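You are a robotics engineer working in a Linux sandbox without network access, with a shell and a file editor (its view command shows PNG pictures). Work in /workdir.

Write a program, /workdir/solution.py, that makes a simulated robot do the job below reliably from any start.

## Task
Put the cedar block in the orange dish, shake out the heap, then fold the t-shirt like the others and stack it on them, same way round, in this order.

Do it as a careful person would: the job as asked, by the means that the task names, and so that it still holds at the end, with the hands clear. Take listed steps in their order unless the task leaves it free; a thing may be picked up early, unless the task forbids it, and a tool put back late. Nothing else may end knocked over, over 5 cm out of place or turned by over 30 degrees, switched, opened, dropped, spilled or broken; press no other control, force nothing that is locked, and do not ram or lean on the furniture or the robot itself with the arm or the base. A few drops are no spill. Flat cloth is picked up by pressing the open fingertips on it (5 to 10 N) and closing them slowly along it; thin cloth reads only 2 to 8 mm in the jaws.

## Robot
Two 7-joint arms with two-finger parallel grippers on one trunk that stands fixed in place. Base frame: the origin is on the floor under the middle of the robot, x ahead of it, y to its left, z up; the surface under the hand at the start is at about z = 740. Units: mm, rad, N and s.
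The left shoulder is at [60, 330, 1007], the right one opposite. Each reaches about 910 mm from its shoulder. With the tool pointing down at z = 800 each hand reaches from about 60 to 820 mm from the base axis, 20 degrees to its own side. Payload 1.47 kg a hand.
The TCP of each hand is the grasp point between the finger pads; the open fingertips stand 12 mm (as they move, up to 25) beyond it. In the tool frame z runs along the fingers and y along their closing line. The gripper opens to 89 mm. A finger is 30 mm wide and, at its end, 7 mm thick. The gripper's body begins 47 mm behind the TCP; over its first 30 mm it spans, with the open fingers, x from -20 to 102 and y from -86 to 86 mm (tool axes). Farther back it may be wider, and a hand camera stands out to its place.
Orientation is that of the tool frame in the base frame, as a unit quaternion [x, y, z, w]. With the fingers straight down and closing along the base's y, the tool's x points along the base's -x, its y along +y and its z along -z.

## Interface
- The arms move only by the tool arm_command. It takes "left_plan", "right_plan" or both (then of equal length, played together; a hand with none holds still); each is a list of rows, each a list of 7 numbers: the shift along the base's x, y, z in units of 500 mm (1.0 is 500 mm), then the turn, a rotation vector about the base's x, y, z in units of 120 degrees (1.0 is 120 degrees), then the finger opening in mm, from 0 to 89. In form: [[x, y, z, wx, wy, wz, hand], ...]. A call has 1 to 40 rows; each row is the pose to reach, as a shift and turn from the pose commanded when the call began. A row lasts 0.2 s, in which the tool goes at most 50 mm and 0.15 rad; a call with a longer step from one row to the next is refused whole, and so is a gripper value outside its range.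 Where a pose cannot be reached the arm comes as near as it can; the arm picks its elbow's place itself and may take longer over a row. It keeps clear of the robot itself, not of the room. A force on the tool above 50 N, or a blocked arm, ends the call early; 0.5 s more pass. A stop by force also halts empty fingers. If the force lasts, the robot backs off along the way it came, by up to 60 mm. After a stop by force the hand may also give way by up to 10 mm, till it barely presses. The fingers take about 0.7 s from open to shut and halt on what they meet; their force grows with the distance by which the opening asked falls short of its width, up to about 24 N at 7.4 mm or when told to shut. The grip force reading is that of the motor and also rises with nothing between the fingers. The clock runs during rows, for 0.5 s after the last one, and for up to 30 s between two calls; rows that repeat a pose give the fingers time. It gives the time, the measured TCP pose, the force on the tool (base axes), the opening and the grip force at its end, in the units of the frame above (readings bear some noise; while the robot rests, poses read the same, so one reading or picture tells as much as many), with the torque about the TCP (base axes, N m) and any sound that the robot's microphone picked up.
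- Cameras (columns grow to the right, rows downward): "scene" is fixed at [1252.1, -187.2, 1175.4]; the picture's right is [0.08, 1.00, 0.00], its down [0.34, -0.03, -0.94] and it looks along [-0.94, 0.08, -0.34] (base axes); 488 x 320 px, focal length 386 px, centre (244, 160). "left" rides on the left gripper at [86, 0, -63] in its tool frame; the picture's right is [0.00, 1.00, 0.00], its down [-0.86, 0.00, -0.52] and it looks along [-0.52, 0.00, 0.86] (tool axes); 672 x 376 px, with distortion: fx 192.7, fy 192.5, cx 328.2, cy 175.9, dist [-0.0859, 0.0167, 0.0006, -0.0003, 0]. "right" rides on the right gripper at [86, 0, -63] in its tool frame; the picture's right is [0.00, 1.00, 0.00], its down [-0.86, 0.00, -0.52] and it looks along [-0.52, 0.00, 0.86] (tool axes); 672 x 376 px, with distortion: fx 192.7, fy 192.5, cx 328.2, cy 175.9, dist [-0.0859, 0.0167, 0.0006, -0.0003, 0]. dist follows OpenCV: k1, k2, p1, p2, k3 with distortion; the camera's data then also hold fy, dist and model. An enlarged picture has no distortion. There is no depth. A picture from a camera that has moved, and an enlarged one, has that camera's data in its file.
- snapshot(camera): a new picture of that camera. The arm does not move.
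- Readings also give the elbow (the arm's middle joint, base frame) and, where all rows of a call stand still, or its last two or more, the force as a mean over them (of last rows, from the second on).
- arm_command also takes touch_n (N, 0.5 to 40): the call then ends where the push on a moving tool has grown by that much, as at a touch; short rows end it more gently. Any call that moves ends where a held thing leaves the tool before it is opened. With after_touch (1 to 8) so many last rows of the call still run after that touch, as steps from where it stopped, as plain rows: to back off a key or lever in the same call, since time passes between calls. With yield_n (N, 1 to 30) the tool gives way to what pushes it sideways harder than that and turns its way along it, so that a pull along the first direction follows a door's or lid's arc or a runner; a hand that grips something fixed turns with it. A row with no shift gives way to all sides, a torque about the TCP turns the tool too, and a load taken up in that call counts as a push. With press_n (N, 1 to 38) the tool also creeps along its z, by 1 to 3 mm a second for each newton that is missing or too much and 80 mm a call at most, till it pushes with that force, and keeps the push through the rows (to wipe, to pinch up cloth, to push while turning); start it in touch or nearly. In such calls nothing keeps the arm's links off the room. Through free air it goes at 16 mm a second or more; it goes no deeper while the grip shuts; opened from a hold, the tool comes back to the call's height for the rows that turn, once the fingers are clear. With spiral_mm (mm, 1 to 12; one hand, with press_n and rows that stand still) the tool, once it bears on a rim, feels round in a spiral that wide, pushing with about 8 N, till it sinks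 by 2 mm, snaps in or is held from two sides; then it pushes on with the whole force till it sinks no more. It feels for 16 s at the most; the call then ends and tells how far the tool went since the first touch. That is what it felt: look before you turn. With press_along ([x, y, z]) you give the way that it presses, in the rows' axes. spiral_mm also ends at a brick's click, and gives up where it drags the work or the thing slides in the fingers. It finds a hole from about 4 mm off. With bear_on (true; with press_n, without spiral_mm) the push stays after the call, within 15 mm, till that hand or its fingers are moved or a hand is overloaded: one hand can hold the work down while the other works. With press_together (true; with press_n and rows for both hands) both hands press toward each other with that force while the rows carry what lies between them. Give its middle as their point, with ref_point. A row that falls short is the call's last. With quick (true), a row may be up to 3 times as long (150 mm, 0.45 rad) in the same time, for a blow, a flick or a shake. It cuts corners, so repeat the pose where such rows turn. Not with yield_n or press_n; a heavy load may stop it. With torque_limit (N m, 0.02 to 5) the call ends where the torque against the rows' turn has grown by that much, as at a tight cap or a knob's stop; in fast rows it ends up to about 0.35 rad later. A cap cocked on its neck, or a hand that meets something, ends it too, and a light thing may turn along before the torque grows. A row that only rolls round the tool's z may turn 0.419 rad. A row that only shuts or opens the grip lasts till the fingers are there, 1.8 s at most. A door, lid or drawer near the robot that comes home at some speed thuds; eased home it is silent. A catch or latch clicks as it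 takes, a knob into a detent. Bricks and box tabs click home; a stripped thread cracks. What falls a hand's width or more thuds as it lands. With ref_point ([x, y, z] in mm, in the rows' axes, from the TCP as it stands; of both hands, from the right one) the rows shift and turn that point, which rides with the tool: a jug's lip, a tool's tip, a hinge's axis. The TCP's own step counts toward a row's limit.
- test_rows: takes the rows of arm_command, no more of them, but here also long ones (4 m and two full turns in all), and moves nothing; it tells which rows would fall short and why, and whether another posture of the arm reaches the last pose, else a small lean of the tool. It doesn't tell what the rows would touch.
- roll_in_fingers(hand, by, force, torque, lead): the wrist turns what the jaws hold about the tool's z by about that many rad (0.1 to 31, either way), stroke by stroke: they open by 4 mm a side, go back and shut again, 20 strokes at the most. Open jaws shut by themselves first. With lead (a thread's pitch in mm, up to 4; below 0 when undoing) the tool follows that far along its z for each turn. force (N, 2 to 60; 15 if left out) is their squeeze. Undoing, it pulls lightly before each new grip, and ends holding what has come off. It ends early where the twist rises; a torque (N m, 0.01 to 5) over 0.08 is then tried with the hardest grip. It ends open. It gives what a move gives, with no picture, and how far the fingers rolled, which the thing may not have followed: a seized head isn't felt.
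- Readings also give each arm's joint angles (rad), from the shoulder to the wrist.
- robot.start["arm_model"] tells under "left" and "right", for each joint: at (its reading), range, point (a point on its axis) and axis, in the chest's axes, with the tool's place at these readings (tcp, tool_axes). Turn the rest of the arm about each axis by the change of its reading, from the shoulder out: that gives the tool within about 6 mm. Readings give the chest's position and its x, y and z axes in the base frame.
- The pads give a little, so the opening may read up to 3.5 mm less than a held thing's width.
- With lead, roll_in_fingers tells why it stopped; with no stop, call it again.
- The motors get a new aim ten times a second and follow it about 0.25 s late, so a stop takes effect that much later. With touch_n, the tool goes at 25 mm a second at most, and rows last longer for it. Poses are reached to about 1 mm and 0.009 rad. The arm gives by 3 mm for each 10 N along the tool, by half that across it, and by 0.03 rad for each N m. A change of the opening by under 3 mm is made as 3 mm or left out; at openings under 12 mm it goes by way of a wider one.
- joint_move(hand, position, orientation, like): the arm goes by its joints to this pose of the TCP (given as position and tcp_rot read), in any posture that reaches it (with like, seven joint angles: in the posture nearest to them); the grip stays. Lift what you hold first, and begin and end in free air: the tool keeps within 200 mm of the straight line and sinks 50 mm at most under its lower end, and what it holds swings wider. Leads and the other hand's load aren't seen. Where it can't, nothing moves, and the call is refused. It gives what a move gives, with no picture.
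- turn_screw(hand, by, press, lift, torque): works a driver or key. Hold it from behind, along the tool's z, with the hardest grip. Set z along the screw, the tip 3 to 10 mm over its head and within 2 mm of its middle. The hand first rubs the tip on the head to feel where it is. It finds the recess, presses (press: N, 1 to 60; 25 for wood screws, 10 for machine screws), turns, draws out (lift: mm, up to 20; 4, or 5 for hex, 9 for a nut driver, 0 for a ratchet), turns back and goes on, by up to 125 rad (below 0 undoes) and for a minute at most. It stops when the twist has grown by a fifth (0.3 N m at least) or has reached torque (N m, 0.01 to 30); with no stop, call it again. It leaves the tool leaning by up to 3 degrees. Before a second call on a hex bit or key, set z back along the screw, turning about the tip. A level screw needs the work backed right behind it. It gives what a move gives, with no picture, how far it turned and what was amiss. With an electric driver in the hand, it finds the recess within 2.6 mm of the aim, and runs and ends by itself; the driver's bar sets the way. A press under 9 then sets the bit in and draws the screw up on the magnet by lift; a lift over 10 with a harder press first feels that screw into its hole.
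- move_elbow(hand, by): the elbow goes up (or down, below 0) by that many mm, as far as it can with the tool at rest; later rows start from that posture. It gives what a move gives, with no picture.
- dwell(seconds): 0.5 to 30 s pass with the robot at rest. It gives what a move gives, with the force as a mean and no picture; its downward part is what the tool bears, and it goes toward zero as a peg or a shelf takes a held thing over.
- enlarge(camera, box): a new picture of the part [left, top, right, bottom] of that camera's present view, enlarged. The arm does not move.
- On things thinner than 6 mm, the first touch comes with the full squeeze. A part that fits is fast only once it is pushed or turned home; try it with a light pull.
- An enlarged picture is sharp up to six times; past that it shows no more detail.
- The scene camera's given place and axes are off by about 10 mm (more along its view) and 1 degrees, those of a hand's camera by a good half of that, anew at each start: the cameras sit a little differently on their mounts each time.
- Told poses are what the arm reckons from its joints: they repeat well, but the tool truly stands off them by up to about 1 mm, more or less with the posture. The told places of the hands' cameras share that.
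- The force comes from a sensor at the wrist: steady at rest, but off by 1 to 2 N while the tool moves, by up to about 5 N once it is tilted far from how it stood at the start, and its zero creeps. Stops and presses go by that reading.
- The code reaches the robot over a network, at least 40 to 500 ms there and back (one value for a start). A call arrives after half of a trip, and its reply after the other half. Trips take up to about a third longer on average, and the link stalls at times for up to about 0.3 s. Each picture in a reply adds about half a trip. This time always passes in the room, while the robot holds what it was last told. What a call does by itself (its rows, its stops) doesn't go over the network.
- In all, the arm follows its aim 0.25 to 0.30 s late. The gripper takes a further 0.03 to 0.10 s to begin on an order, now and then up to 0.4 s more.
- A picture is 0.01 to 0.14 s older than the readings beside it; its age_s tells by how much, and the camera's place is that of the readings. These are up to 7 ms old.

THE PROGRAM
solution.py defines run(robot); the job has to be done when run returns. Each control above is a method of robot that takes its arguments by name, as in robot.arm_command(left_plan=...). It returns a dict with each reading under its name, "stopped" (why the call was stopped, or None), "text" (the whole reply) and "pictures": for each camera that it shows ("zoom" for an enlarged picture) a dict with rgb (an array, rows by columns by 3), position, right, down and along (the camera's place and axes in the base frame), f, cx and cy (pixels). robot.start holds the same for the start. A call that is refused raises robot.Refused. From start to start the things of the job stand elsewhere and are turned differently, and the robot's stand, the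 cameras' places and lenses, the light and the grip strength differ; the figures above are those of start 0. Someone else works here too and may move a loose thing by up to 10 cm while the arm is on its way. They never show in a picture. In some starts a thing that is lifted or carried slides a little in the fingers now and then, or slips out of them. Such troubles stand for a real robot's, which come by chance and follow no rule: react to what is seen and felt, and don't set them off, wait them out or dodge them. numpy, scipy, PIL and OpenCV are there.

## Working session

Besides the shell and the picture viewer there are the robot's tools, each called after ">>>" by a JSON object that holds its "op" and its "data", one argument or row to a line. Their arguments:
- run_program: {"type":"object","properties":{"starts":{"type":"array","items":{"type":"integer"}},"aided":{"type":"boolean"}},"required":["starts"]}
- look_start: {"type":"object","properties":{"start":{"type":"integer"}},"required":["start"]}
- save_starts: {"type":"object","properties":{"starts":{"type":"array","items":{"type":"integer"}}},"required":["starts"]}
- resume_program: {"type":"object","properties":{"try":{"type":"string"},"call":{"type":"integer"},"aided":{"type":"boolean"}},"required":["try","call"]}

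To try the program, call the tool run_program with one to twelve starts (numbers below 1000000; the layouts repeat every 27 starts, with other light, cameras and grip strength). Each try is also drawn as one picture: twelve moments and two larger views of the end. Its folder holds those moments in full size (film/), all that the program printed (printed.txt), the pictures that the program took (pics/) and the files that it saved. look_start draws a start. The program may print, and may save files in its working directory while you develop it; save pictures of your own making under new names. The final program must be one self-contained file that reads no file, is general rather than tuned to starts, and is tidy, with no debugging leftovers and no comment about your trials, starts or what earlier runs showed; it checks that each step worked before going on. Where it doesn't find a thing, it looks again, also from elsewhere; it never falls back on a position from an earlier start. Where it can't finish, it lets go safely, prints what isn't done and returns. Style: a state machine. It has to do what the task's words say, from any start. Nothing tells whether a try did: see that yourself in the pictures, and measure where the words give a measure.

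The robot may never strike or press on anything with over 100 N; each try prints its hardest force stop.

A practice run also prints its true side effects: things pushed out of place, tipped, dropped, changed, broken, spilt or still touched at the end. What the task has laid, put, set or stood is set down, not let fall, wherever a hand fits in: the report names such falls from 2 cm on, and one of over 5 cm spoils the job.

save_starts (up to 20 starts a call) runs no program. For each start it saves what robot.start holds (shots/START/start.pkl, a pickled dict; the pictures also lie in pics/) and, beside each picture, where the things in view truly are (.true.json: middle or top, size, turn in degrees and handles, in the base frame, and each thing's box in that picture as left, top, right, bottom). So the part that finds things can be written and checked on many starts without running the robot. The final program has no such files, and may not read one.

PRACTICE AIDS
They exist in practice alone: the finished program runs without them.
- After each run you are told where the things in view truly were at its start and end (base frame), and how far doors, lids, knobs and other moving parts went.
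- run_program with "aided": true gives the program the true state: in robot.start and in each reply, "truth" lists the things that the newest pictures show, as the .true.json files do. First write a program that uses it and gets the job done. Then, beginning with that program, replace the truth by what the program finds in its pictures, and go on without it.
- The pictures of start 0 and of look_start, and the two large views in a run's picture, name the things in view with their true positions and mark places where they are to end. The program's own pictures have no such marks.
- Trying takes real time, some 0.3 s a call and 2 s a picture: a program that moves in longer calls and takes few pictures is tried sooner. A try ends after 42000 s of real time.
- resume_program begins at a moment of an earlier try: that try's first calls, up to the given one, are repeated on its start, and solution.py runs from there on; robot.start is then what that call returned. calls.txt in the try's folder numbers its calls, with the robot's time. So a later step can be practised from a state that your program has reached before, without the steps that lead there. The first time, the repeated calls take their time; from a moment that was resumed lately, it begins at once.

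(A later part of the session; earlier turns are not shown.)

```bash
cd /workdir && ls && wc -l src/* && cat build.sh && cat src/a_head* && cat src/f_job*
```

```text
build.sh
dev
pics
runs
shots
solution.py
src
src_018
src_019
src_023
src_024
src_025
src_026
start0
tmp
   50 src/a_head.py
  199 src/b_arms.py
  200 src/c_vision.py
  257 src/d_things.py
  192 src/e_hands.py
  454 src/f_job.py
   61 src/z_debug.py
 1413 total
#!/bin/bash
cd /workdir; cat src/a_head.py src/b_arms.py src/c_vision.py src/d_things.py src/e_hands.py src/f_job.py > tmp/clean.py
if [ "$1" = clean ]; then cp tmp/clean.py solution.py; else cat tmp/clean.py src/z_debug.py $1 > solution.py; fi
python3 -c "import ast;ast.parse(open('solution.py').read())"
"""Put the cedar block in the dish, shake out the t-shirt, fold it and stack it on the pile.

Lengths are in mm and angles in degrees, in the robot's base frame.
"""
import math
from collections import Counter
from dataclasses import dataclass, replace

import cv2
import numpy as np
from scipy.optimize import least_squares
from scipy.spatial import cKDTree
from scipy.spatial.transform import Rotation

TABLE = 740.0
HANDS = ("left", "right")
SIDE = {"left": 1, "right": -1}
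OTHER = {"left": "right", "right": "left"}


class GiveUp(Exception):
    """The job cannot be finished."""


# ---------------------------------------------------------------- plane geometry

def unit(v):
    return np.asarray(v, float) / max(np.linalg.norm(v), 1e-9)


def heading(v):
    return math.degrees(math.atan2(v[1], v[0]))


def direction(angle):
    return np.array([math.cos(math.radians(angle)), math.sin(math.radians(angle))])


def left_of(v):
    return np.array([-v[1], v[0]])


def wrapped(angle, period=360):
    return (angle + period / 2) % period - period / 2


def distance(a, b):
    return float(np.linalg.norm(np.asarray(a, float) - b))


# ---------------------------------------------------------------- the job

FOLD_AT = 81.0                  # half width at which the sides are turned in; the folds bulge beyond it
HEM_PINCH_AT, CUFF_PINCH_AT = 70.0, 42.0
CUFF_PULL = 17.0                # toward the collar, which draws the side seam straight
TUCKED_CUFF = 55.0              # where less of a cuff shows, part of it lies under the sleeve
HEM_SHORT_OF_COLLAR = 20.0
SPIN_LAG = 16.0                 # the folded shirt twists this much before it follows the fingers
TRAY_REACH = 128.0              # from the middle of the pile to a finger that touches the tray's side
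BESIDE_PILE = 265.0             # from the middle of the pile to that of the folded shirt next to it
EASY_REACH = 790.0              # from a shoulder, over the table


class Job:
    """The state machine. Each state looks, acts, and returns the state that comes next."""

    STEPS = ("putting the block in the dish", "shaking out the heap", "folding the t-shirt", "stacking the t-shirt")
    MOST_ENTRIES, MOST_REPEATS = 36, 9     # of one state
    FRESH_STARTS = 5
    SHAKES_IN_A_ROW, LAYS_IN_A_ROW = 3, 2

    def __init__(self, robot):
        self.arms = Arms(robot)
        self.hands = Hands(self.arms)
        self.eyes = Eyes(robot, self.arms)
        self.steps_done = self.repeats = self.misses = self.fresh_starts = 0
        self.pile_level = TABLE + 46
        self.pile = self.pile_home = self.dish = self.block = self.support = None
        self.cloth = self.frame = self.shirt_at = None
        self.shirt_level = TABLE
        self.trailing = None        # the way in which the part that hung lowest lies
        self.shakes_left, self.lays_left = self.SHAKES_IN_A_ROW, self.LAYS_IN_A_ROW

    def run(self, state):
        entries, self.repeats = Counter(), 0
        while state is not None:
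            entries[state] += self.repeats == 0
            if entries[state] > self.MOST_ENTRIES or self.repeats > self.MOST_REPEATS:
                raise GiveUp(f"{state.__name__.replace('_', ' ')} failed too often")
            following = state()
            self.repeats = self.repeats + 1 if following == state else 0
            state = following

    def leave_off(self):
        """Set down what the hands hold and take them away."""
        arms, holders = self.arms, self.arms.holders()
        if holders:
            arms.move({hand: [arms.pose[hand].but(z=TABLE + 5)] for hand in holders}, step=5, touch_n=3)
            arms.move({hand: [arms.pose[hand].but(grip=OPEN)] for hand in holders})
        arms.make_room()

    # What several states need.

    def after_miss(self, state):
        """Try again from this state; every third time, loosen the shirt and begin it anew."""
        self.misses += 1
        return state if self.misses % 3 else self.loosen

    def hanging_in_folds(self):
        """Lay out a shirt that hangs in folds from one hand, and then hang it by another corner."""
        self.shakes_left = 0
        return self.lay_trailing

    def see_pile(self):
        self.pile = self.eyes.locate("pile", lambda view, near: find_pile(view, near, self.pile_level), self.pile and self.pile.middle)

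    def see_shirt(self, thickness=3.0, height=560.0, hand=None):
        level = self.shirt_level + thickness
        self.cloth = self.eyes.locate("shirt", lambda view, near: Cloth.find(view, near, level), self.shirt_at, height, hand)
        self.shirt_at = self.cloth.middle
        return self.cloth

    def lowest_corner(self):
        return None if self.trailing is None else int(np.argmax(self.cloth.outline @ self.trailing))

    def hang_by(self, hand, corner):
        """Pinch one corner, to lay the shirt out from there."""
        if not self.hands.pinch({hand: corner_pinch(hand, self.cloth, corner, 12.0 * self.hands.empty_pinches)}):
            return self.after_miss(self.judge_shirt)
        self.shakes_left = self.SHAKES_IN_A_ROW
        return self.lay_trailing

    def near_end(self, margin, least=255.0):
        """The x nearest to the robot at which cloth is laid."""
        return max(self.eyes.table.corners()[:, 0].min() + margin, least)

    def is_free(self, place, margin):
        return (place[0] > self.near_end(margin) and self.eyes.table.beyond(place) < -margin
                and min(self.pile.beyond(place) - 25, self.dish.beyond(place)) > margin)

    def lane(self, *parts, wish=0.0, past_pile=True):
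        """The y nearest the wish at which parts (x from, x to, half width) lie free on the table."""
        ys = np.arange(-600.0, 600.0, 5)
        sides = self.eyes.table.corners()[:, 1]
        room = np.minimum(ys - sides.min(), sides.max() - ys) - max(part[2] for part in parts)
        for corners in [self.dish.corners()] + [self.pile.corners(25)] * past_pile:
            low, high = corners.min(axis=0), corners.max(axis=0)
            for start, end, half in parts:
                if start < high[0] and end > low[0]:
                    room = np.minimum(room, np.maximum(low[1] - ys, ys - high[1]) - half)
        return ys[np.argmin(abs(ys - wish) + 20 * np.maximum(15 - room, 0))]

    def abreast(self, x, y, z, half_span):
        """Both hands side by side, with their jaws closing along x."""
        return {hand: Pose(np.array([x, y + SIDE[hand] * half_span]), z, SIDE[hand] * (90.0 if abs(pose.yaw) < 180 else 270.0))
                for hand, pose in self.arms.pose.items()}

    def both(self, *stations, **options):
        """Take the shirt through these stations, provided that both hands have it."""
        if self.arms.holding(*HANDS):
            self.arms.move({hand: [station[hand] for station in stations] for hand in HANDS}, **options)

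    def is_laid(self):
        return max(pose.z for pose in self.arms.pose.values()) < TABLE + 70

    def tray_is_away(self):
        return self.pile_home is not None and math.fabs(self.pile_home.middle[1] - self.pile.middle[1]) > 20

    def slide_tray(self, dy):
        facing, shift = np.sign(dy) * left_of(self.pile.axis), np.array([0.0, dy])
        self.hands.push(self.pile.middle - TRAY_REACH * facing, facing, shift)
        self.pile = replace(self.pile, middle=self.pile.middle + shift)

    # States: the block.

    def survey(self):
        for hand in HANDS:
            self.arms.unwind(hand)
        self.eyes.survey()
        self.see_pile()
        return self.find_block

    def find_block(self):
        def on_its_support(view, near):
            block = find_block(view, near, self.pile_level)
            if block and self.pile.beyond(block.middle) < 10:
                return block, self.pile_level
            block = find_block(view, near, TABLE + 3)
            return block and (block, TABLE + 3)

        self.dish = self.eyes.locate("dish", find_dish, self.dish and self.dish.middle, 380.0)
        self.block, self.support = self.eyes.locate("block", on_its_support, self.block and self.block.middle, 380.0)
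        if self.dish.beyond(self.block.corners()).max() < 0:
            self.steps_done = 1
            self.see_pile()
            return self.take_heap
        return self.move_block

    def move_block(self):
        arms, block, dish = self.arms, self.block, self.dish
        hand = nearer_hand(block.middle, dish.middle)
        grip = Pose(block.middle, self.support + BLOCK_HEIGHT + 12, closing_yaw(hand, block.middle, left_of(block.axis)), grip=block.width + 24)
        arms.make_room(hand)
        arms.approach({hand: grip})
        arms.move({hand: [grip.but(z=self.support - 15)]}, step=5, touch_n=2)
        touched = arms.pose[hand].z + tip_recess(grip.grip)
        if touched > self.support + 0.6 * BLOCK_HEIGHT:
            return self.find_block
        held = grip.but(z=touched + 4, grip=max(block.width - 16, 0))
        arms.move({hand: [held.but(grip=grip.grip), held]}, rest=2)
        if arms.width(hand) < held.grip + 3:
            arms.move({hand: [held.but(grip=grip.grip)]})
            return self.find_block
        if self.support > TABLE + BLOCK_HEIGHT:
            self.pile_level = touched
        yaw = held.yaw + wrapped(heading(dish.axis) - heading(block.axis), 180)
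        over = held.but(xy=dish.middle, z=TABLE + 26, yaw=yaw_near(hand, dish.middle, yaw, 180, 180))
        before = over.shifted(45 * unit(block.middle - dish.middle)).but(z=self.pile_level + 14)
        if arms.move({hand: [held.but(z=before.z), before, over]}):
            arms.move({hand: [over.but(z=TABLE)]}, step=4, touch_n=3)
            self.block = replace(block, middle=dish.middle)
        free = arms.pose[hand].but(grip=min(arms.width(hand) + 11, OPEN))
        arms.move({hand: [free, free, free.shifted(dz=40)]})
        return self.find_block

    # States: from the heap to a flat shirt.

    def take_heap(self):
        """Pinch the two corners that lie farthest apart; once it has hung, one of them is that which was lowest."""
        cloth = self.see_shirt(2.0, 480.0)
        corners = cloth.farthest_corners(self.lowest_corner())
        poses = {hand: corner_pinch(hand, cloth, corners[hand], 12.0 * self.hands.empty_pinches) for hand in HANDS}
        if max(np.linalg.norm(pose.lean) for pose in poses.values()) > 27 and self.repeats < 3 and self.draw_nearer(corners):
            return self.take_heap
        return self.shake_out if self.hands.pinch(poses) else self.after_miss(self.take_heap)

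    def draw_nearer(self, corners):
        """Draw the heap along by one corner till each hand gets at its own. False if that would not help."""
        cloth = self.cloth
        tips = {hand: cloth.outline[index] for hand, index in corners.items()}
        drags = ((lead, direction(heading(tips[lead] - cloth.middle) + swerve), length)
                 for length in range(0, 600, 10) for swerve in sorted(range(-50, 51, 10), key=abs) for lead in HANDS)
        for lead, onward, length in drags:
            moved = {hand: tips[hand] + max(length - (0 if hand == lead else 40), 0) * onward for hand in HANDS}
            if all(distance(moved[hand], SHOULDER[hand][:2]) < 750 for hand in HANDS) and self.is_free(moved[lead], 60):
                break
        else:
            return False
        if length == 0:
            return False
        hand = nearer_hand(tips[lead])
        pose = corner_pinch(hand, cloth, corners[lead])
        if self.hands.pinch({hand: pose}):
            start = pose.but(grip=0.0)
            end = start.but(xy=pose.xy + max(length, 60) * onward, z=TABLE + 5, lean=(0, 0))
            self.arms.move({hand: [start.shifted(10 * onward, 25), end.shifted(-15 * onward, 20), end]}, step=35)
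            self.hands.let_go([hand], onward, 25.0)
            self.shirt_at = cloth.middle + (length - 40) * onward
        return True

    def shake_out(self):
        """Lift the shirt by the two corners, pull them apart, shake it and draw it out over the table."""
        arms, x = self.arms, self.near_end(45)
        y = self.lane((x - 40, x + 140, 285), (x, x + 430, 170))
        start = dict(arms.pose)
        half = max(arms.gap() / 2, 180.0)
        up = self.abreast(x + 300, y, 1080.0, half)
        halfway = {hand: start[hand].toward(up[hand], 0.4).but(z=960.0) for hand in HANDS}
        self.both({hand: pose.shifted(dz=70) for hand, pose in start.items()}, halfway, up)
        self.both({hand: arms.pose[hand].shifted((0, SIDE[hand] * (300 - half))) for hand in HANDS}, step=5, touch_n=3)
        half = arms.gap() / 2 - 5
        self.both(self.abreast(x + 330, y, 1075.0, half))
        self.hands.shake(0, 110)
        stations = ((400, 1050, 0), (60, 800, 6), (0, 760, 12))
        self.both(*(self.abreast(x + dx, y, z, half - slack) for dx, z, slack in stations))
        if not self.is_laid():
            return self.lay_trailing
        self.hands.let_go(HANDS, TOWARD_ROBOT, 20.0)
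        self.shirt_at, self.trailing = np.array([x + 140, y]), -TOWARD_ROBOT
        self.shakes_left, self.lays_left = self.shakes_left - 1, self.LAYS_IN_A_ROW
        return self.judge_shirt

    def judge_shirt(self):
        """See how the shirt lies and choose what it needs next."""
        cloth, self.steps_done = self.see_shirt(), 1
        if min(thing.beyond(cloth.outline).min() for thing in (self.pile, self.dish)) < -10:
            return self.loosen
        self.frame = flat = cloth.lying_open()
        face_up = cloth.daisy is not None
        if flat and not face_up and flat.axis[0] > 0.95:
            self.steps_done = 2
            return self.spread_sleeves
        hem = self.frame = cloth.hem() or flat
        if hem and abs(hem.axis[0]) > 0.7:
            # Hung by its hem and laid toward the robot, it lands on its front only if it lies one way round.
            if (flat or face_up) and face_up == (hem.axis[0] > 0):
                return self.swap_sides
            if self.lays_left > 0:
                return self.lay_flat
        return self.take_heap if self.shakes_left > 0 or self.trailing is None else self.rehang

    def lay_flat(self):
        """Hang the shirt by its hem, shake it and lay it on its front, with the collar away from the robot."""
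        arms, hem = self.arms, self.frame
        if not self.hands.pinch(hem_pinches(self.cloth, hem, 18, 150)):
            return self.after_miss(self.judge_shirt)
        self.shakes_left, self.lays_left = self.SHAKES_IN_A_ROW, self.lays_left - 1
        x = self.near_end(30)
        y = self.lane((x + 230, x + 400, 245), (x, x + 500, 175))
        start, half = dict(arms.pose), arms.gap() / 2 - 2
        up = self.abreast(x + 360, y, 1215.0, half)
        halfway = {hand: start[hand].toward(up[hand], 0.5).shifted(50 * hem.axis) for hand in HANDS}
        self.both({hand: pose.shifted(dz=55) for hand, pose in start.items()}, halfway, up)
        self.hands.shake(-60, 0)
        stations = ((515, 1195), (400, 1095), (285, 995), (172, 893), (75, 800), (GRIP_DEPTH + 12, 760), (GRIP_DEPTH, 746))
        self.both(*(self.abreast(x + dx, y, z, half) for dx, z in stations))
        if not self.is_laid():
            return self.lay_trailing
        self.hands.let_go(HANDS, TOWARD_ROBOT)
        self.shirt_at, self.trailing = np.array([x + 220, y]), None
        return self.judge_shirt

    def swap_sides(self):
        """Pinch the right end of the hem with the left hand, so that the shirt will lie the other way round."""
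        return self.hang_by("left", self.cloth.outermost(self.frame, (-1, -np.sign(self.frame.axis[0]))))

    def rehang(self):
        """Pinch only the corner that hung lowest; hung from there, the shirt loses its folds."""
        corner = self.lowest_corner()
        return self.hang_by(nearer_hand(self.cloth.outline[corner]), corner)

    def loosen(self):
        """Pinch the shirt well inside a corner, to begin anew after it went wrong."""
        self.fresh_starts += self.repeats == 0
        if self.fresh_starts > self.FRESH_STARTS:
            raise GiveUp("the shirt went wrong too often")
        self.steps_done = 1
        cloth = self.see_shirt(5.0, 480.0)
        corners = sorted(cloth.farthest_corners().values(), key=lambda index: distance(cloth.outline[index], (420.0, 0.0)))
        tip = cloth.outline[corners[self.repeats % 2]]
        inward, hand = unit(cloth.middle - tip), nearer_hand(tip)
        pose = pinch_pose(hand, tip + (55 + 10 * self.repeats) * inward, left_of(inward))
        return self.hanging_in_folds() if self.hands.pinch({hand: pose}, feel_from=self.pile_level + 45) else self.loosen

    def lay_trailing(self):
        """Lift the shirt with the one hand that holds it, shake it and lay it out toward that hand's side."""
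        arms = self.arms
        self.shirt_level, self.trailing = TABLE, None
        for hand in arms.holders()[:1]:
            arms.move({OTHER[hand]: [arms.pose[OTHER[hand]].but(grip=OPEN)]})
            arms.make_room(hand)
            x, onward = self.near_end(170, 420.0), np.array([0.0, SIDE[hand]])
            middle = np.array([x, self.lane((x - 130, x + 130, 320))])
            end = middle + 255 * onward
            top = Pose(end - min(500, end @ onward + 290) * onward, 1240.0, closing_yaw(hand, middle, onward))
            arms.move({hand: [arms.lifted(hand, 1050.0), top]})
            self.hands.shake(0, -100)
            if arms.holding(hand):
                arms.move({hand: [top.but(xy=end - 40 * onward, z=TABLE + 60), top.but(xy=end, z=TABLE + 12)]})
                self.hands.let_go([hand], onward, 20.0)
                self.shirt_at, self.trailing = middle, -onward
        return self.judge_shirt

    # States: folding.

    def spread_sleeves(self):
        """Draw the cuffs out till the sleeves lie flat."""
        strokes = {}
        for hand in HANDS:
            cuffs = self.cloth.cuff(self.frame, SIDE[hand])
            if cuffs is None or self.repeats == 3 and cuffs[0].length < TUCKED_CUFF and self.lays_left > 0:
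                return self.after_miss(self.lay_flat)
            start, end = (cuff.world(cuff.length - 14, -SIDE[hand] * inset) for cuff, inset in zip(cuffs, (9, 11)))
            strokes[hand] = Pose(start, TABLE + 4, closing_yaw(hand, start, left_of(self.frame.axis))), end - start, 0.0
        if self.repeats == 3 or max(np.linalg.norm(shift) for _, shift, _ in strokes.values()) < 14:
            return self.fold_sides
        self.hands.rub(strokes)
        self.frame = self.see_shirt().lying_open()
        return self.spread_sleeves if self.frame else self.judge_shirt

    def next_flap(self):
        """The edge that has to be turned in next, as frames that point into the cloth: where it lies, and where it belongs when flat."""
        cloth, frame = self.cloth, self.frame
        for side in (-1, 1):
            inward = -side * left_of(frame.axis)
            near_hem = frame.world(HEM_PINCH_AT, cloth.sides(frame, HEM_PINCH_AT)[side < 0])
            widest = cloth.outline[cloth.outermost(frame, (0, side))]
            cuffs = cloth.cuff(frame, side)
            if side * frame.local(near_hem)[1] > FOLD_AT + 40:
                return [Box(near_hem, inward)] * 2
            if cuffs:
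                return [Box(cuff.world(min(cuff.length - 20, CUFF_PINCH_AT)), -side * left_of(cuff.axis)) for cuff in cuffs]
            if side * frame.local(widest)[1] > FOLD_AT + 40:
                return [Box(widest, inward)] * 2
        return None

    def fold_sides(self):
        """Turn each side in, first near the hem and then by the cuff."""
        hem = self.frame.middle
        frame = self.frame = Box(hem, unit(self.cloth.collar(self.frame) - hem))
        flap = self.next_flap()
        if flap is None or self.repeats == 8:
            return self.fold_in_half
        edge, flat = flap
        (u, v), across = frame.local(flat.world(GRIP_DEPTH)), left_of(frame.axis)
        pull, height = (0.0, 15.0) if u < ARMPIT[0] - 30 else (CUFF_PULL, 22.0)
        goal = frame.world(u + pull, 2 * FOLD_AT * np.sign(v) - v)
        onward = 2 * (flat.axis @ across) * across - flat.axis
        held = self.hands.turn_in(edge.middle, edge.axis, goal, onward, height)
        self.see_shirt(5.0, hand=nearer_hand(edge.middle, goal))
        return self.fold_sides if held else self.after_miss(self.fold_sides)

    def fold_in_half(self):
        """Lay the hem over to just short of the collar."""
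        arms, cloth, frame = self.arms, self.cloth, self.frame
        left, right = cloth.sides(frame, 35)
        hem = Box(frame.world(0, (left + right) / 2), frame.axis, 0.0, left - right)
        poses = hem_pinches(cloth, hem, 22, 270)
        if not self.hands.pinch(poses):
            self.see_shirt(6.0)
            return self.after_miss(self.fold_in_half)
        goal = frame.world(frame.local(cloth.collar(frame))[0] - HEM_SHORT_OF_COLLAR - GRIP_DEPTH, np.mean(cloth.sides(frame, 350)))
        half, ways = distance(poses["left"].xy, poses["right"].xy) / 2, {}
        for hand, pose in poses.items():
            start = pose.but(grip=0.0)
            end = start.but(xy=goal + SIDE[hand] * half * left_of(frame.axis), z=TABLE + 26, lean=(0, 0))
            ways[hand] = arc(start, within_reach(hand, end), 125.0, 17)
        if not arms.move(ways) and not self.is_laid():
            return self.hanging_in_folds()
        self.hands.let_go(HANDS, frame.axis)
        self.shirt_at = frame.world(320)
        return self.line_up

    # States: stacking.

    def line_up(self):
        """Bring the folded shirt, with its collar toward the robot, and the pile to where both hands reach them."""
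        self.see_pile()
        cloth = self.see_shirt(12.0, 450.0)
        packet = self.frame = cloth.packet(self.frame.axis)
        if (cloth.daisy is not None or not cloth.is_neat(packet)) and self.fresh_starts < self.FRESH_STARTS:
            return self.loosen
        self.steps_done = 3
        x, pile_y = self.near_end(120, 350.0), self.pile.middle[1]
        y = self.lane((x - 120, x + 120, 125), (x + 120, x + 170, 80), wish=np.clip(pile_y + BESIDE_PILE, 0, 60), past_pile=False)
        slide = y - BESIDE_PILE - pile_y
        too_far = distance(self.pile.world(FOLDED_LENGTH / 2, HANDS_APART / 2), SHOULDER["left"][:2]) > EASY_REACH
        shift, turn = (x, y) - packet.middle, wrapped(180 - heading(packet.axis))
        in_place = np.linalg.norm(shift) < 35 and abs(turn) < 12 + 2 * self.repeats
        if slide < -30 or slide > 30 and too_far and in_place:
            self.pile_home = self.pile_home or self.pile
            self.slide_tray(slide)
        elif not in_place:
            hand, turn = nearer_hand(packet.middle, (x, y)), turn + np.clip(2 * turn, -SPIN_LAG, SPIN_LAG)
            yaw = closing_yaw(hand, packet.middle, packet.axis, 180 - SIDE[hand] * turn / 2)
            self.hands.rub({hand: (Pose(packet.middle, TABLE + 11, yaw, grip=OPEN), shift, turn)})
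            self.frame, self.shirt_at = replace(packet, axis=TOWARD_ROBOT), np.array([x, y])
        else:
            return self.stack
        return self.line_up

    def stack(self):
        """Take the folded shirt by both ends of its fold and lay it face up on the pile."""
        packet, half = self.frame, np.clip(self.frame.width / 2 - 24, HANDS_APART / 2, 69)
        edges = {hand: np.array([self.cloth.ends(packet, -SIDE[hand] * half, 15)[0], -SIDE[hand] * half]) for hand in HANDS}
        if not self.hands.scoop({hand: packet.world(*edge) for hand, edge in edges.items()}, packet.axis):
            return self.after_miss(self.line_up)
        if not self.hands.turn_onto(packet, {hand: edge + (SCOOP_DEPTH, 0) for hand, edge in edges.items()}, self.pile, self.pile_level):
            return self.hanging_in_folds()
        self.shirt_at, self.shirt_level = self.pile.middle, self.pile_level
        return self.check_stack

    def check_stack(self):
        """See that the shirt lies face up and squarely on the pile."""
        cloth = self.see_shirt(12.0, 420.0)
        if cloth.daisy is None or not cloth.is_neat(cloth.packet(self.pile.axis)) or not cloth.covers(self.pile):
            return self.loosen
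        self.steps_done = 4
        return None

    def return_tray(self):
        """Slide the tray back to where it stood."""
        if not self.tray_is_away():
            return None
        offset = self.shirt_at - self.pile.middle
        self.slide_tray(self.pile_home.middle[1] - self.pile.middle[1])
        if self.shirt_level > TABLE:
            self.shirt_at = self.pile.middle + offset
            self.pile = replace(self.pile, middle=self.see_shirt(12.0, 420.0).middle - offset)
        else:
            self.see_pile()
        return self.return_tray


def run(robot):
    job = Job(robot)
    for first in (job.survey, job.return_tray):
        try:
            job.run(first)
        except (GiveUp, robot.Refused) as reason:
            print(f"Stopped: {reason}")
        job.leave_off()
    undone = job.STEPS[job.steps_done:] + ("putting the tray back",) * job.tray_is_away()
    print("Not done: " + ", ".join(undone) if undone else "Done.")
```

```bash
cd /workdir && cat src/b_arms.py src/e_hands.py
```

```text
# ---------------------------------------------------------------- arms

SHOULDER = {hand: np.array([60.0, 330.0 * SIDE[hand], 1007.0]) for hand in HANDS}
TIP_BEYOND_TCP = 25.0           # ends of the shut fingers
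TIP_TO_WRIST, WRIST_OFFSET = 272.0, 76.0
SHORTEST, LONGEST = 112.0, 625.0  # usable distance from shoulder to wrist
OPEN = 89.0
CLEAR = 900.0                   # the fingers pass over all things at this height
CLEAR_OF_BODY = 320.0           # from this x on a hand can rise in front of the other arm
STEEPEST = 43.0                 # most lean with which a low hand stays clear of the table
FINGERS_DOWN = Rotation.from_quat([0, 1, 0, 0])


@dataclass(frozen=True)
class Pose:
    """Place of the shut fingertips, turn about the vertical, tilt of the fingers and opening.

    The yaw counts whole turns. The lean points the way the fingers do; its length is the tilt.
    """
    xy: np.ndarray
    z: float
    yaw: float
    lean: np.ndarray = (0.0, 0.0)
    grip: float = 0.0

    def but(self, **changes):
        return replace(self, **changes)

    def shifted(self, dxy=(0.0, 0.0), dz=0.0):
        return self.but(xy=np.add(self.xy, dxy), z=self.z + dz)

    def vector(self):
        return np.array([*self.xy, self.z, self.yaw, *self.lean, self.grip], float)

    def toward(self, other, part):
        v = self.vector() + part * (other.vector() - self.vector())
        return Pose(v[:2], v[2], v[3], v[4:6], v[6])

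    def rotation(self):
        return tilt(self.lean) * Rotation.from_euler("z", self.yaw, degrees=True) * FINGERS_DOWN

    def behind_tip(self, length):
        return self.vector()[:3] - self.rotation().apply([0, 0, length])


def tilt(lean):
    return Rotation.from_rotvec(np.radians([lean[1], -lean[0], 0.0]))


def azimuth(hand, xy):
    return heading(np.asarray(xy) - SHOULDER[hand][:2])


def stretch(hand, pose):
    """Distance from the shoulder to the wrist."""
    arm = pose.behind_tip(TIP_TO_WRIST) - SHOULDER[hand]
    along = arm @ pose.rotation().apply([0, 0, 1])
    return math.hypot(along, math.sqrt(max(arm @ arm - along ** 2, 0)) - WRIST_OFFSET)


def out_of_reach(hand, pose):
    length = stretch(hand, pose)
    return max(length - LONGEST, SHORTEST - length, 0)


def within_reach(hand, pose, line=None):
    """The pose with as little more lean as the arm needs to get there, along the line if one is given."""
    line = direction(azimuth(hand, pose.xy)) if line is None else line
    options = (pose.but(lean=np.add(pose.lean, angle * line)) for angle in sorted(range(-70, 71, 2), key=abs))
    return min((option for option in options if pose.z > TABLE + 90 or np.linalg.norm(option.lean) <= STEEPEST),
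               key=lambda option: out_of_reach(hand, option), default=pose)


def nearer_hand(*places):
    return min(HANDS, key=lambda hand: max(distance(xy, SHOULDER[hand][:2]) for xy in places))


def yaw_near(hand, xy, yaw, period, middle=180):
    """Of the yaws that are a period apart, the one nearest this place in the last joint's range."""
    wanted = azimuth(hand, xy) + SIDE[hand] * middle
    return wanted + wrapped(yaw - wanted, period)


def closing_yaw(hand, xy, line, middle=180):
    """The yaw at which the jaws close along the line."""
    return yaw_near(hand, xy, heading(line) - 90, 180, middle)


class Arms:
    """Moves the hands through poses and keeps track of where they are."""

    def __init__(self, robot):
        self.robot = robot
        self.reply = robot.start
        self.pose = {hand: self._read(hand, self.width(hand)) for hand in HANDS}

    def width(self, hand):
        return self.reply[hand + "_grip_width"]

    def _read(self, hand, grip):
        rotation = Rotation.from_quat(self.reply[hand + "_tcp_rot"])
        fingers = rotation.apply([0, 0, 1])
        tip = np.array(self.reply[hand + "_position"]) + TIP_BEYOND_TCP * fingers
        lean = math.degrees(math.acos(np.clip(-fingers[2], -1, 1))) * unit(fingers[:2])
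        yaw = heading((tilt(lean).inv() * rotation).apply([-1, 0, 0]))
        last_joint = math.degrees(self.reply[hand + "_joint angles"][6])
        return Pose(tip[:2], tip[2], yaw_near(hand, tip[:2], yaw, 360, 180 + last_joint), lean, min(grip, OPEN))

    def _note(self, reply, grips):
        self.reply = reply
        self.pose = {hand: self._read(hand, grips.get(hand, self.pose[hand].grip)) for hand in HANDS}

    def _plan(self, hand, rows):
        start = self.pose[hand]
        return [[*((row.behind_tip(TIP_BEYOND_TCP) - start.behind_tip(TIP_BEYOND_TCP)) / 500).tolist(),
                 *((row.rotation() * start.rotation().inv()).as_rotvec() / math.radians(120)).tolist(),
                 float(np.clip(row.grip, 0, OPEN))] for row in rows]

    def move(self, ways, step=42.0, rest=0, **options):
        """Take each hand through its list of poses, in step with the other. False if it didn't get there."""
        turn = 21.0 if options.get("quick") else 7.2
        ways = {hand: [within_reach(hand, pose) for pose in way] for hand, way in ways.items()}
        while any(ways.values()):
            rows = self._next_rows(ways, step, turn)
            if not any(ways.values()):
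                rows = {hand: (r + r[-1:] * rest)[:40] for hand, r in rows.items()}
            reply = self.robot.arm_command(**{hand + "_plan": self._plan(hand, r) for hand, r in rows.items()}, **options)
            self._note(reply, {hand: r[-1].grip for hand, r in rows.items()})
            astray = max(distance(self.pose[hand].xy, r[-1].xy) for hand, r in rows.items())
            if reply["stopped"] or astray > 15:
                return False
        return True

    def _next_rows(self, ways, step, turn):
        """Rows for one call; the poses that they get to are taken off the ways."""
        at = {hand: self.pose[hand] for hand in ways}
        rows = {hand: [] for hand in ways}
        for _ in range(40):
            gaps = [way[0].vector() - at[hand].vector() for hand, way in ways.items()]
            left = max(1, *(math.ceil(max(np.linalg.norm(g[:3]) / step, np.linalg.norm(g[3:6]) / turn) - 1e-6) for g in gaps))
            for hand, way in ways.items():
                at[hand] = way.pop(0) if left == 1 else at[hand].toward(way[0], 1 / left)
                rows[hand].append(at[hand])
            if not any(ways.values()) or any(np.linalg.norm((at[h].vector() - self.pose[h].vector())[3:6]) > 150 for h in ways):
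                break
        return rows

    def travel(self, ways):
        """Move briskly through free air."""
        return self.move(ways, step=110.0, rest=1, quick=True)

    def approach(self, goals):
        """Rise clear of all things, cross over and come to the given poses from above."""
        for _ in range(2):
            for hand in goals:
                if abs(self.reply[hand + "_joint angles"][2]) > 0.9 and self.gap() > 300:
                    self.travel({hand: [self.lifted(hand, CLEAR + 50)]})
                    self.unwind(hand)
            if self.travel({hand: [self.lifted(hand)] * 2 + [goal.but(z=max(goal.z, CLEAR))] for hand, goal in goals.items()}):
                return all(goal.z >= CLEAR for goal in goals.values()) or self.move({hand: [goal] for hand, goal in goals.items()})
        return False

    def lifted(self, hand, height=CLEAR):
        pose = self.pose[hand]
        return pose.but(xy=np.array([max(pose.xy[0], CLEAR_OF_BODY), pose.xy[1]]), z=max(pose.z, height))

    def gap(self):
        return distance(self.pose["left"].xy, self.pose["right"].xy)

    def parked(self, hand):
        return Pose(np.array([CLEAR_OF_BODY, 540.0 * SIDE[hand]]), 1130.0, 200.0 * SIDE[hand], grip=OPEN)

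    def make_room(self, *working):
        """Park the hands that have nothing to do; where one blocks the other, park both."""
        idle = [hand for hand in HANDS if hand not in working and distance(self.pose[hand].xy, self.parked(hand).xy) > 20]
        if idle and not self.approach({hand: self.parked(hand) for hand in idle}) and not self.holders():
            self.approach({hand: self.parked(hand) for hand in HANDS})

    def holders(self):
        """The hands that have something between their jaws."""
        return [hand for hand in HANDS if self.pose[hand].grip == 0 and self.width(hand) > 0.8]

    def holding(self, *hands):
        return set(hands) <= set(self.holders())

    def unwind(self, hand):
        """Bring the arm into its plain posture, elbow up, from which it reaches all of the table."""
        pose = self.pose[hand]
        swing = math.radians(azimuth(hand, pose.xy))
        roll = SIDE[hand] * (math.radians(pose.yaw) - swing) - math.pi
        try:
            reply = self.robot.joint_move(hand=hand, position=pose.behind_tip(TIP_BEYOND_TCP).tolist(),
                                          orientation=pose.rotation().as_quat().tolist(),
                                          like=[-SIDE[hand] * swing, 0.0, 0.0, 1.7, 0.0, 1.5, roll])
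        except self.robot.Refused:
            return
        self._note(reply, {})


# ---------------------------------------------------------------- handling cloth

PINCH_OPENING = 40.0
EDGE_INSET = 9.0                               # the outer finger lands beside the cloth
GRIP_DEPTH = EDGE_INSET + PINCH_OPENING / 2    # this much of an edge ends up between the jaws
SCOOP_DEPTH = 22.0
HANDS_APART = 128.0                            # side by side, with the cameras outward
NEAREST_WRIST = 230.0                          # least x at which the wrists keep clear of the shoulders
DOWN = [0, 0, -1]
TOWARD_ROBOT = np.array([-1.0, 0.0])


def tip_recess(opening):
    """How far the fingertips draw back as they open."""
    return float(np.interp(opening, [30, 45, 60, 75, 89], [0.0, 1.6, 4.0, 7.8, 12.9]))


def pinch_pose(hand, place, closing, middle=180, level=TABLE + 2):
    """Open fingertips on either side of a place. They lean, across the closing line, only if the arm needs it."""
    upright = Pose(place, level, closing_yaw(hand, place, closing, middle), grip=PINCH_OPENING)
    pose = upright
    for _ in range(2):
        lean = within_reach(hand, pose.but(lean=(0, 0)), left_of(closing)).lean
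        angle = math.radians(np.linalg.norm(lean))
        # A leaning finger lands on its corner, half its width from its middle.
        pose = upright.but(lean=lean).shifted(15 * min(1.0, angle / 0.2) * math.cos(angle) * unit(lean), 15 * math.sin(angle))
    return pose


def corner_pinch(hand, cloth, index, deeper=0.0):
    """A pinch of a corner: over its longer edge, or else as the arm gets there most upright."""
    edges = sorted(cloth.edges_at(index), key=lambda edge: -edge[1])
    inward = unit(edges[0][0] + edges[1][0] + 0.2 * unit(cloth.middle - cloth.outline[index]))
    tip, options = cloth.outline[index] + min(deeper, 30.0) * inward, []
    for along, _ in edges:
        across = left_of(along) * np.sign(left_of(along) @ inward)
        options.append(pinch_pose(hand, tip + 20 * along + 5 * across, across))
    options.append(pinch_pose(hand, tip + 27 * inward, left_of(direction(azimuth(hand, tip)))))
    return min(zip(options, (0, 14, 10)), key=lambda o: np.linalg.norm(o[0].lean) + o[1] + out_of_reach(hand, o[0]))[0]


def hem_pinches(cloth, hem, inset, middle):
    """A pinch for each hand near one end of a hem."""
    places = []
    for side in (1, -1):
        v = max(hem.width / 2 - inset, HANDS_APART / 2)
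        while depth_in(cloth.outline, hem.world(EDGE_INSET + 12, side * v)) < 10 and v > HANDS_APART / 2 + 3:
            v -= 3
        places.append(hem.world(cloth.ends(hem, side * v, 10)[0] + EDGE_INSET, side * v))
    places.sort(key=lambda place: -place[1])
    return {hand: pinch_pose(hand, place, hem.axis, middle, TABLE + 3) for hand, place in zip(HANDS, places)}


def arc(start, end, height, count):
    """Poses on a half ellipse from one pose over to another."""
    return [start.toward(end, t).but(xy=start.toward(end, (1 - math.cos(math.pi * t)) / 2).xy).shifted(dz=height * math.sin(math.pi * t))
            for t in np.arange(1, count + 1) / count]


class Hands:
    """What the hands do with cloth."""

    def __init__(self, arms):
        self.arms = arms
        self.empty_pinches = 0      # in a row

    def pinch(self, poses, feel_from=None):
        """Press the open fingertips on the cloth and close them along it. True if every hand has cloth.

        Where the cloth may lie on something, the fingers feel their way down from the given height.
        """
        self.arms.make_room(*poses)
        if (any(out_of_reach(hand, within_reach(hand, pose)) > 10 for hand, pose in poses.items())
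                or not self.arms.approach({hand: pose.but(z=feel_from or pose.z + 40) for hand, pose in poses.items()})):
            return False
        if feel_from:
            self.arms.move({hand: [pose] for hand, pose in poses.items()}, step=5, touch_n=3)
        else:
            self.arms.move({hand: [pose.shifted(dz=20), pose.shifted(dz=8), pose] for hand, pose in poses.items()})
        self.arms.move({hand: [self.arms.pose[hand].but(grip=pose.grip * part) for part in (1, 0.8, 0.6, 0.4, 0.2, 0, 0)]
                        for hand, pose in poses.items()}, press_n=7, press_along=DOWN)
        if self.arms.holding(*poses):
            self.empty_pinches = 0
            return True
        self.empty_pinches += 1
        self.let_go(poses, np.zeros(2))
        return False

    def let_go(self, hands, onward, length=40.0, rise=6.0, opening=22.0):
        """Open a little and brush the end of the cloth flat on the way out."""
        def way(pose):
            return [pose, pose.shifted(0.5 * length * onward, 0.4 * (rise - 6)), pose.shifted(length * onward, rise),
                    pose.shifted((length + 8) * onward, rise + 40)]

        self.arms.move({hand: way(self.arms.pose[hand].but(grip=opening)) for hand in hands}, step=22)
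        if self.arms.gap() < 240:
            apart = unit(self.arms.pose["left"].xy - self.arms.pose["right"].xy)
            self.arms.travel({hand: [self.arms.pose[hand].shifted(70 * SIDE[hand] * apart, 70)] for hand in HANDS})

    def shake(self, dx, dz):
        rest = {hand: self.arms.pose[hand] for hand in self.arms.holders()}
        self.arms.move({hand: [pose.shifted((dx, 0), dz), pose] * 2 + [pose] for hand, pose in rest.items()}, step=135, quick=True)

    def rub(self, strokes):
        """Press the fingertips lightly on the cloth and draw it along. Each stroke is a pose, a shift and a turn."""
        arms = self.arms
        arms.make_room(*strokes)
        if not arms.approach({hand: pose.shifted(dz=40) for hand, (pose, _, _) in strokes.items()}):
            return
        arms.move({hand: [pose.shifted(dz=12), pose.shifted(dz=-tip_recess(pose.grip))] for hand, (pose, _, _) in strokes.items()})
        for part in (0.5, 1) if any(abs(turn) > 90 for _, _, turn in strokes.values()) else (1,):
            arms.move({hand: [arms.pose[hand].but(xy=pose.xy + part * shift, yaw=pose.yaw + part * turn)]
                       for hand, (pose, shift, turn) in strokes.items()}, step=14, rest=int(part), press_n=3, press_along=DOWN)
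        arms.move({hand: [arms.pose[hand].shifted(dz=55)] for hand in strokes})

    def turn_in(self, edge, inward, goal, onward, height):
        """Pinch an edge and lay it over, so that it points onward from the goal. False if it wasn't held."""
        hand = nearer_hand(edge, goal)
        pose = pinch_pose(hand, edge + EDGE_INSET * inward, inward)
        if not self.pinch({hand: pose}):
            return False
        start = self.arms.pose[hand].but(z=pose.z)
        end = Pose(goal, TABLE + height, start.yaw + wrapped(heading(onward) - heading(inward), 180), -25 * onward)
        length = distance(start.xy, goal)
        self.arms.move({hand: arc(start, within_reach(hand, end), 0.35 * length, max(6, int(length / 21)))})
        held = self.arms.holding(hand)
        self.let_go([hand], onward, 32.0, 24.0)
        return held

    def scoop(self, edges, inward):
        """Slide the lower fingers under a folded edge and close on all its layers. True if every hand has it."""
        def pose(hand, depth, opening, lift):
            sine, cosine = direction(lean)[::-1]
            return Pose(edges[hand] + (depth + opening / 2 * cosine) * inward, TABLE + (opening / 2 + 7) * sine + lift,
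                        closing_yaw(hand, edges[hand], inward, 270), lean * inward, opening)

        arms = self.arms
        for lean in range(35, 23, -1):
            gape = 21 / math.sin(math.radians(lean))
            if not any(out_of_reach(hand, pose(hand, -16, gape, 0)) for hand in edges):
                break
        if not arms.approach({hand: pose(hand, -16, gape, 8) for hand in edges}):
            return False
        arms.move({hand: [pose(hand, -16, gape, -8)] for hand in edges}, step=4, touch_n=2)
        lift = min(arms.pose[hand].z - pose(hand, 0, gape, 0).z for hand in edges)
        arms.move({hand: [pose(hand, SCOOP_DEPTH, gape, lift)]
                   + [pose(hand, SCOOP_DEPTH, part * gape, lift + 1) for part in (0.78, 0.55, 0.33)]
                   + [pose(hand, SCOOP_DEPTH, 6, lift + 1).but(grip=0.0)] for hand in edges}, step=10, rest=1)
        if arms.holding(*edges):
            return True
        self.let_go(edges, -inward)
        return False

    def turn_onto(self, packet, grips, goal, level):
        """Let the folded shirt hang from its fold and lay it, collar first, on its other face.

        The grips are the places of the fingertips in the packet's frame. False if it was lost on the way.
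        """
        arms, hang = self.arms, packet.length - SCOOP_DEPTH
        top, turn = level + hang + 30, wrapped(heading(goal.axis) - heading(packet.axis) + 180)
        last_x = min(goal.world(u, -v)[0] for u, v in grips.values())
        last_lean = math.degrees(math.asin(np.clip((last_x - NEAREST_WRIST) / TIP_TO_WRIST, 0, 0.5)))
        lifts, lays = {}, {}
        for hand, (u, v) in grips.items():
            yaw, below = arms.pose[hand].yaw, u + hang - packet.length / 2
            lifts[hand] = [Pose(packet.world(u + along, wider * v), z, yaw, lean * packet.axis) for along, wider, z, lean in (
                (15, 1.0, TABLE + 80, 25), (0.4 * hang, 1.03, TABLE + 0.82 * hang, 10), (0.7 * hang, 1.06, top - below, 0))]
            lifts[hand].append(Pose(goal.world(u + hang + 13, -1.06 * v), top - below, yaw + turn))
            lays[hand] = [Pose(goal.world(u + 2 + back * (hang + 3), -1.04 * v), level + 13 + up * (hang - 6 - below), yaw + turn,
                               (1 - up) * last_lean * goal.axis) for back, up in ((1, 1), (0.8, 0.76), (0.4, 0.38), (0.13, 0.1), (0, 0))]
        arms.move(lifts, rest=2)
        if arms.holding(*HANDS) and not arms.move(lays, step=25):
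            arms.move({hand: [way[-1].but(lean=(0, 0))] for hand, way in lays.items()}, step=25)
        if max(pose.z for pose in arms.pose.values()) > level + 70:
            return False
        self.let_go(HANDS, -goal.axis, 30.0, 20.0, 32.0)
        return True

    def push(self, place, facing, shift):
        """Slide something flat over the table, with the sides of the open fingers against it at this place."""
        arms, hand = self.arms, nearer_hand(place, place + shift)
        beside = Pose(place - 22 * facing, TABLE - tip_recess(OPEN), yaw_near(hand, place + shift / 2, heading(facing), 360), grip=OPEN)
        arms.make_room(hand)
        if not arms.approach({hand: beside.shifted(dz=22)}):
            return
        arms.move({hand: [beside.shifted(dz=-8)]}, step=5, touch_n=2)
        if arms.pose[hand].z < beside.z + 5:
            start = beside.but(xy=place, z=arms.pose[hand].z + 3.5)
            arms.move({hand: [start.but(xy=beside.xy), start, start.shifted(shift)]}, step=16, rest=1)
        arms.move({hand: [arms.pose[hand].shifted(-15 * facing, dz) for dz in (3, CLEAR - TABLE)]})
```

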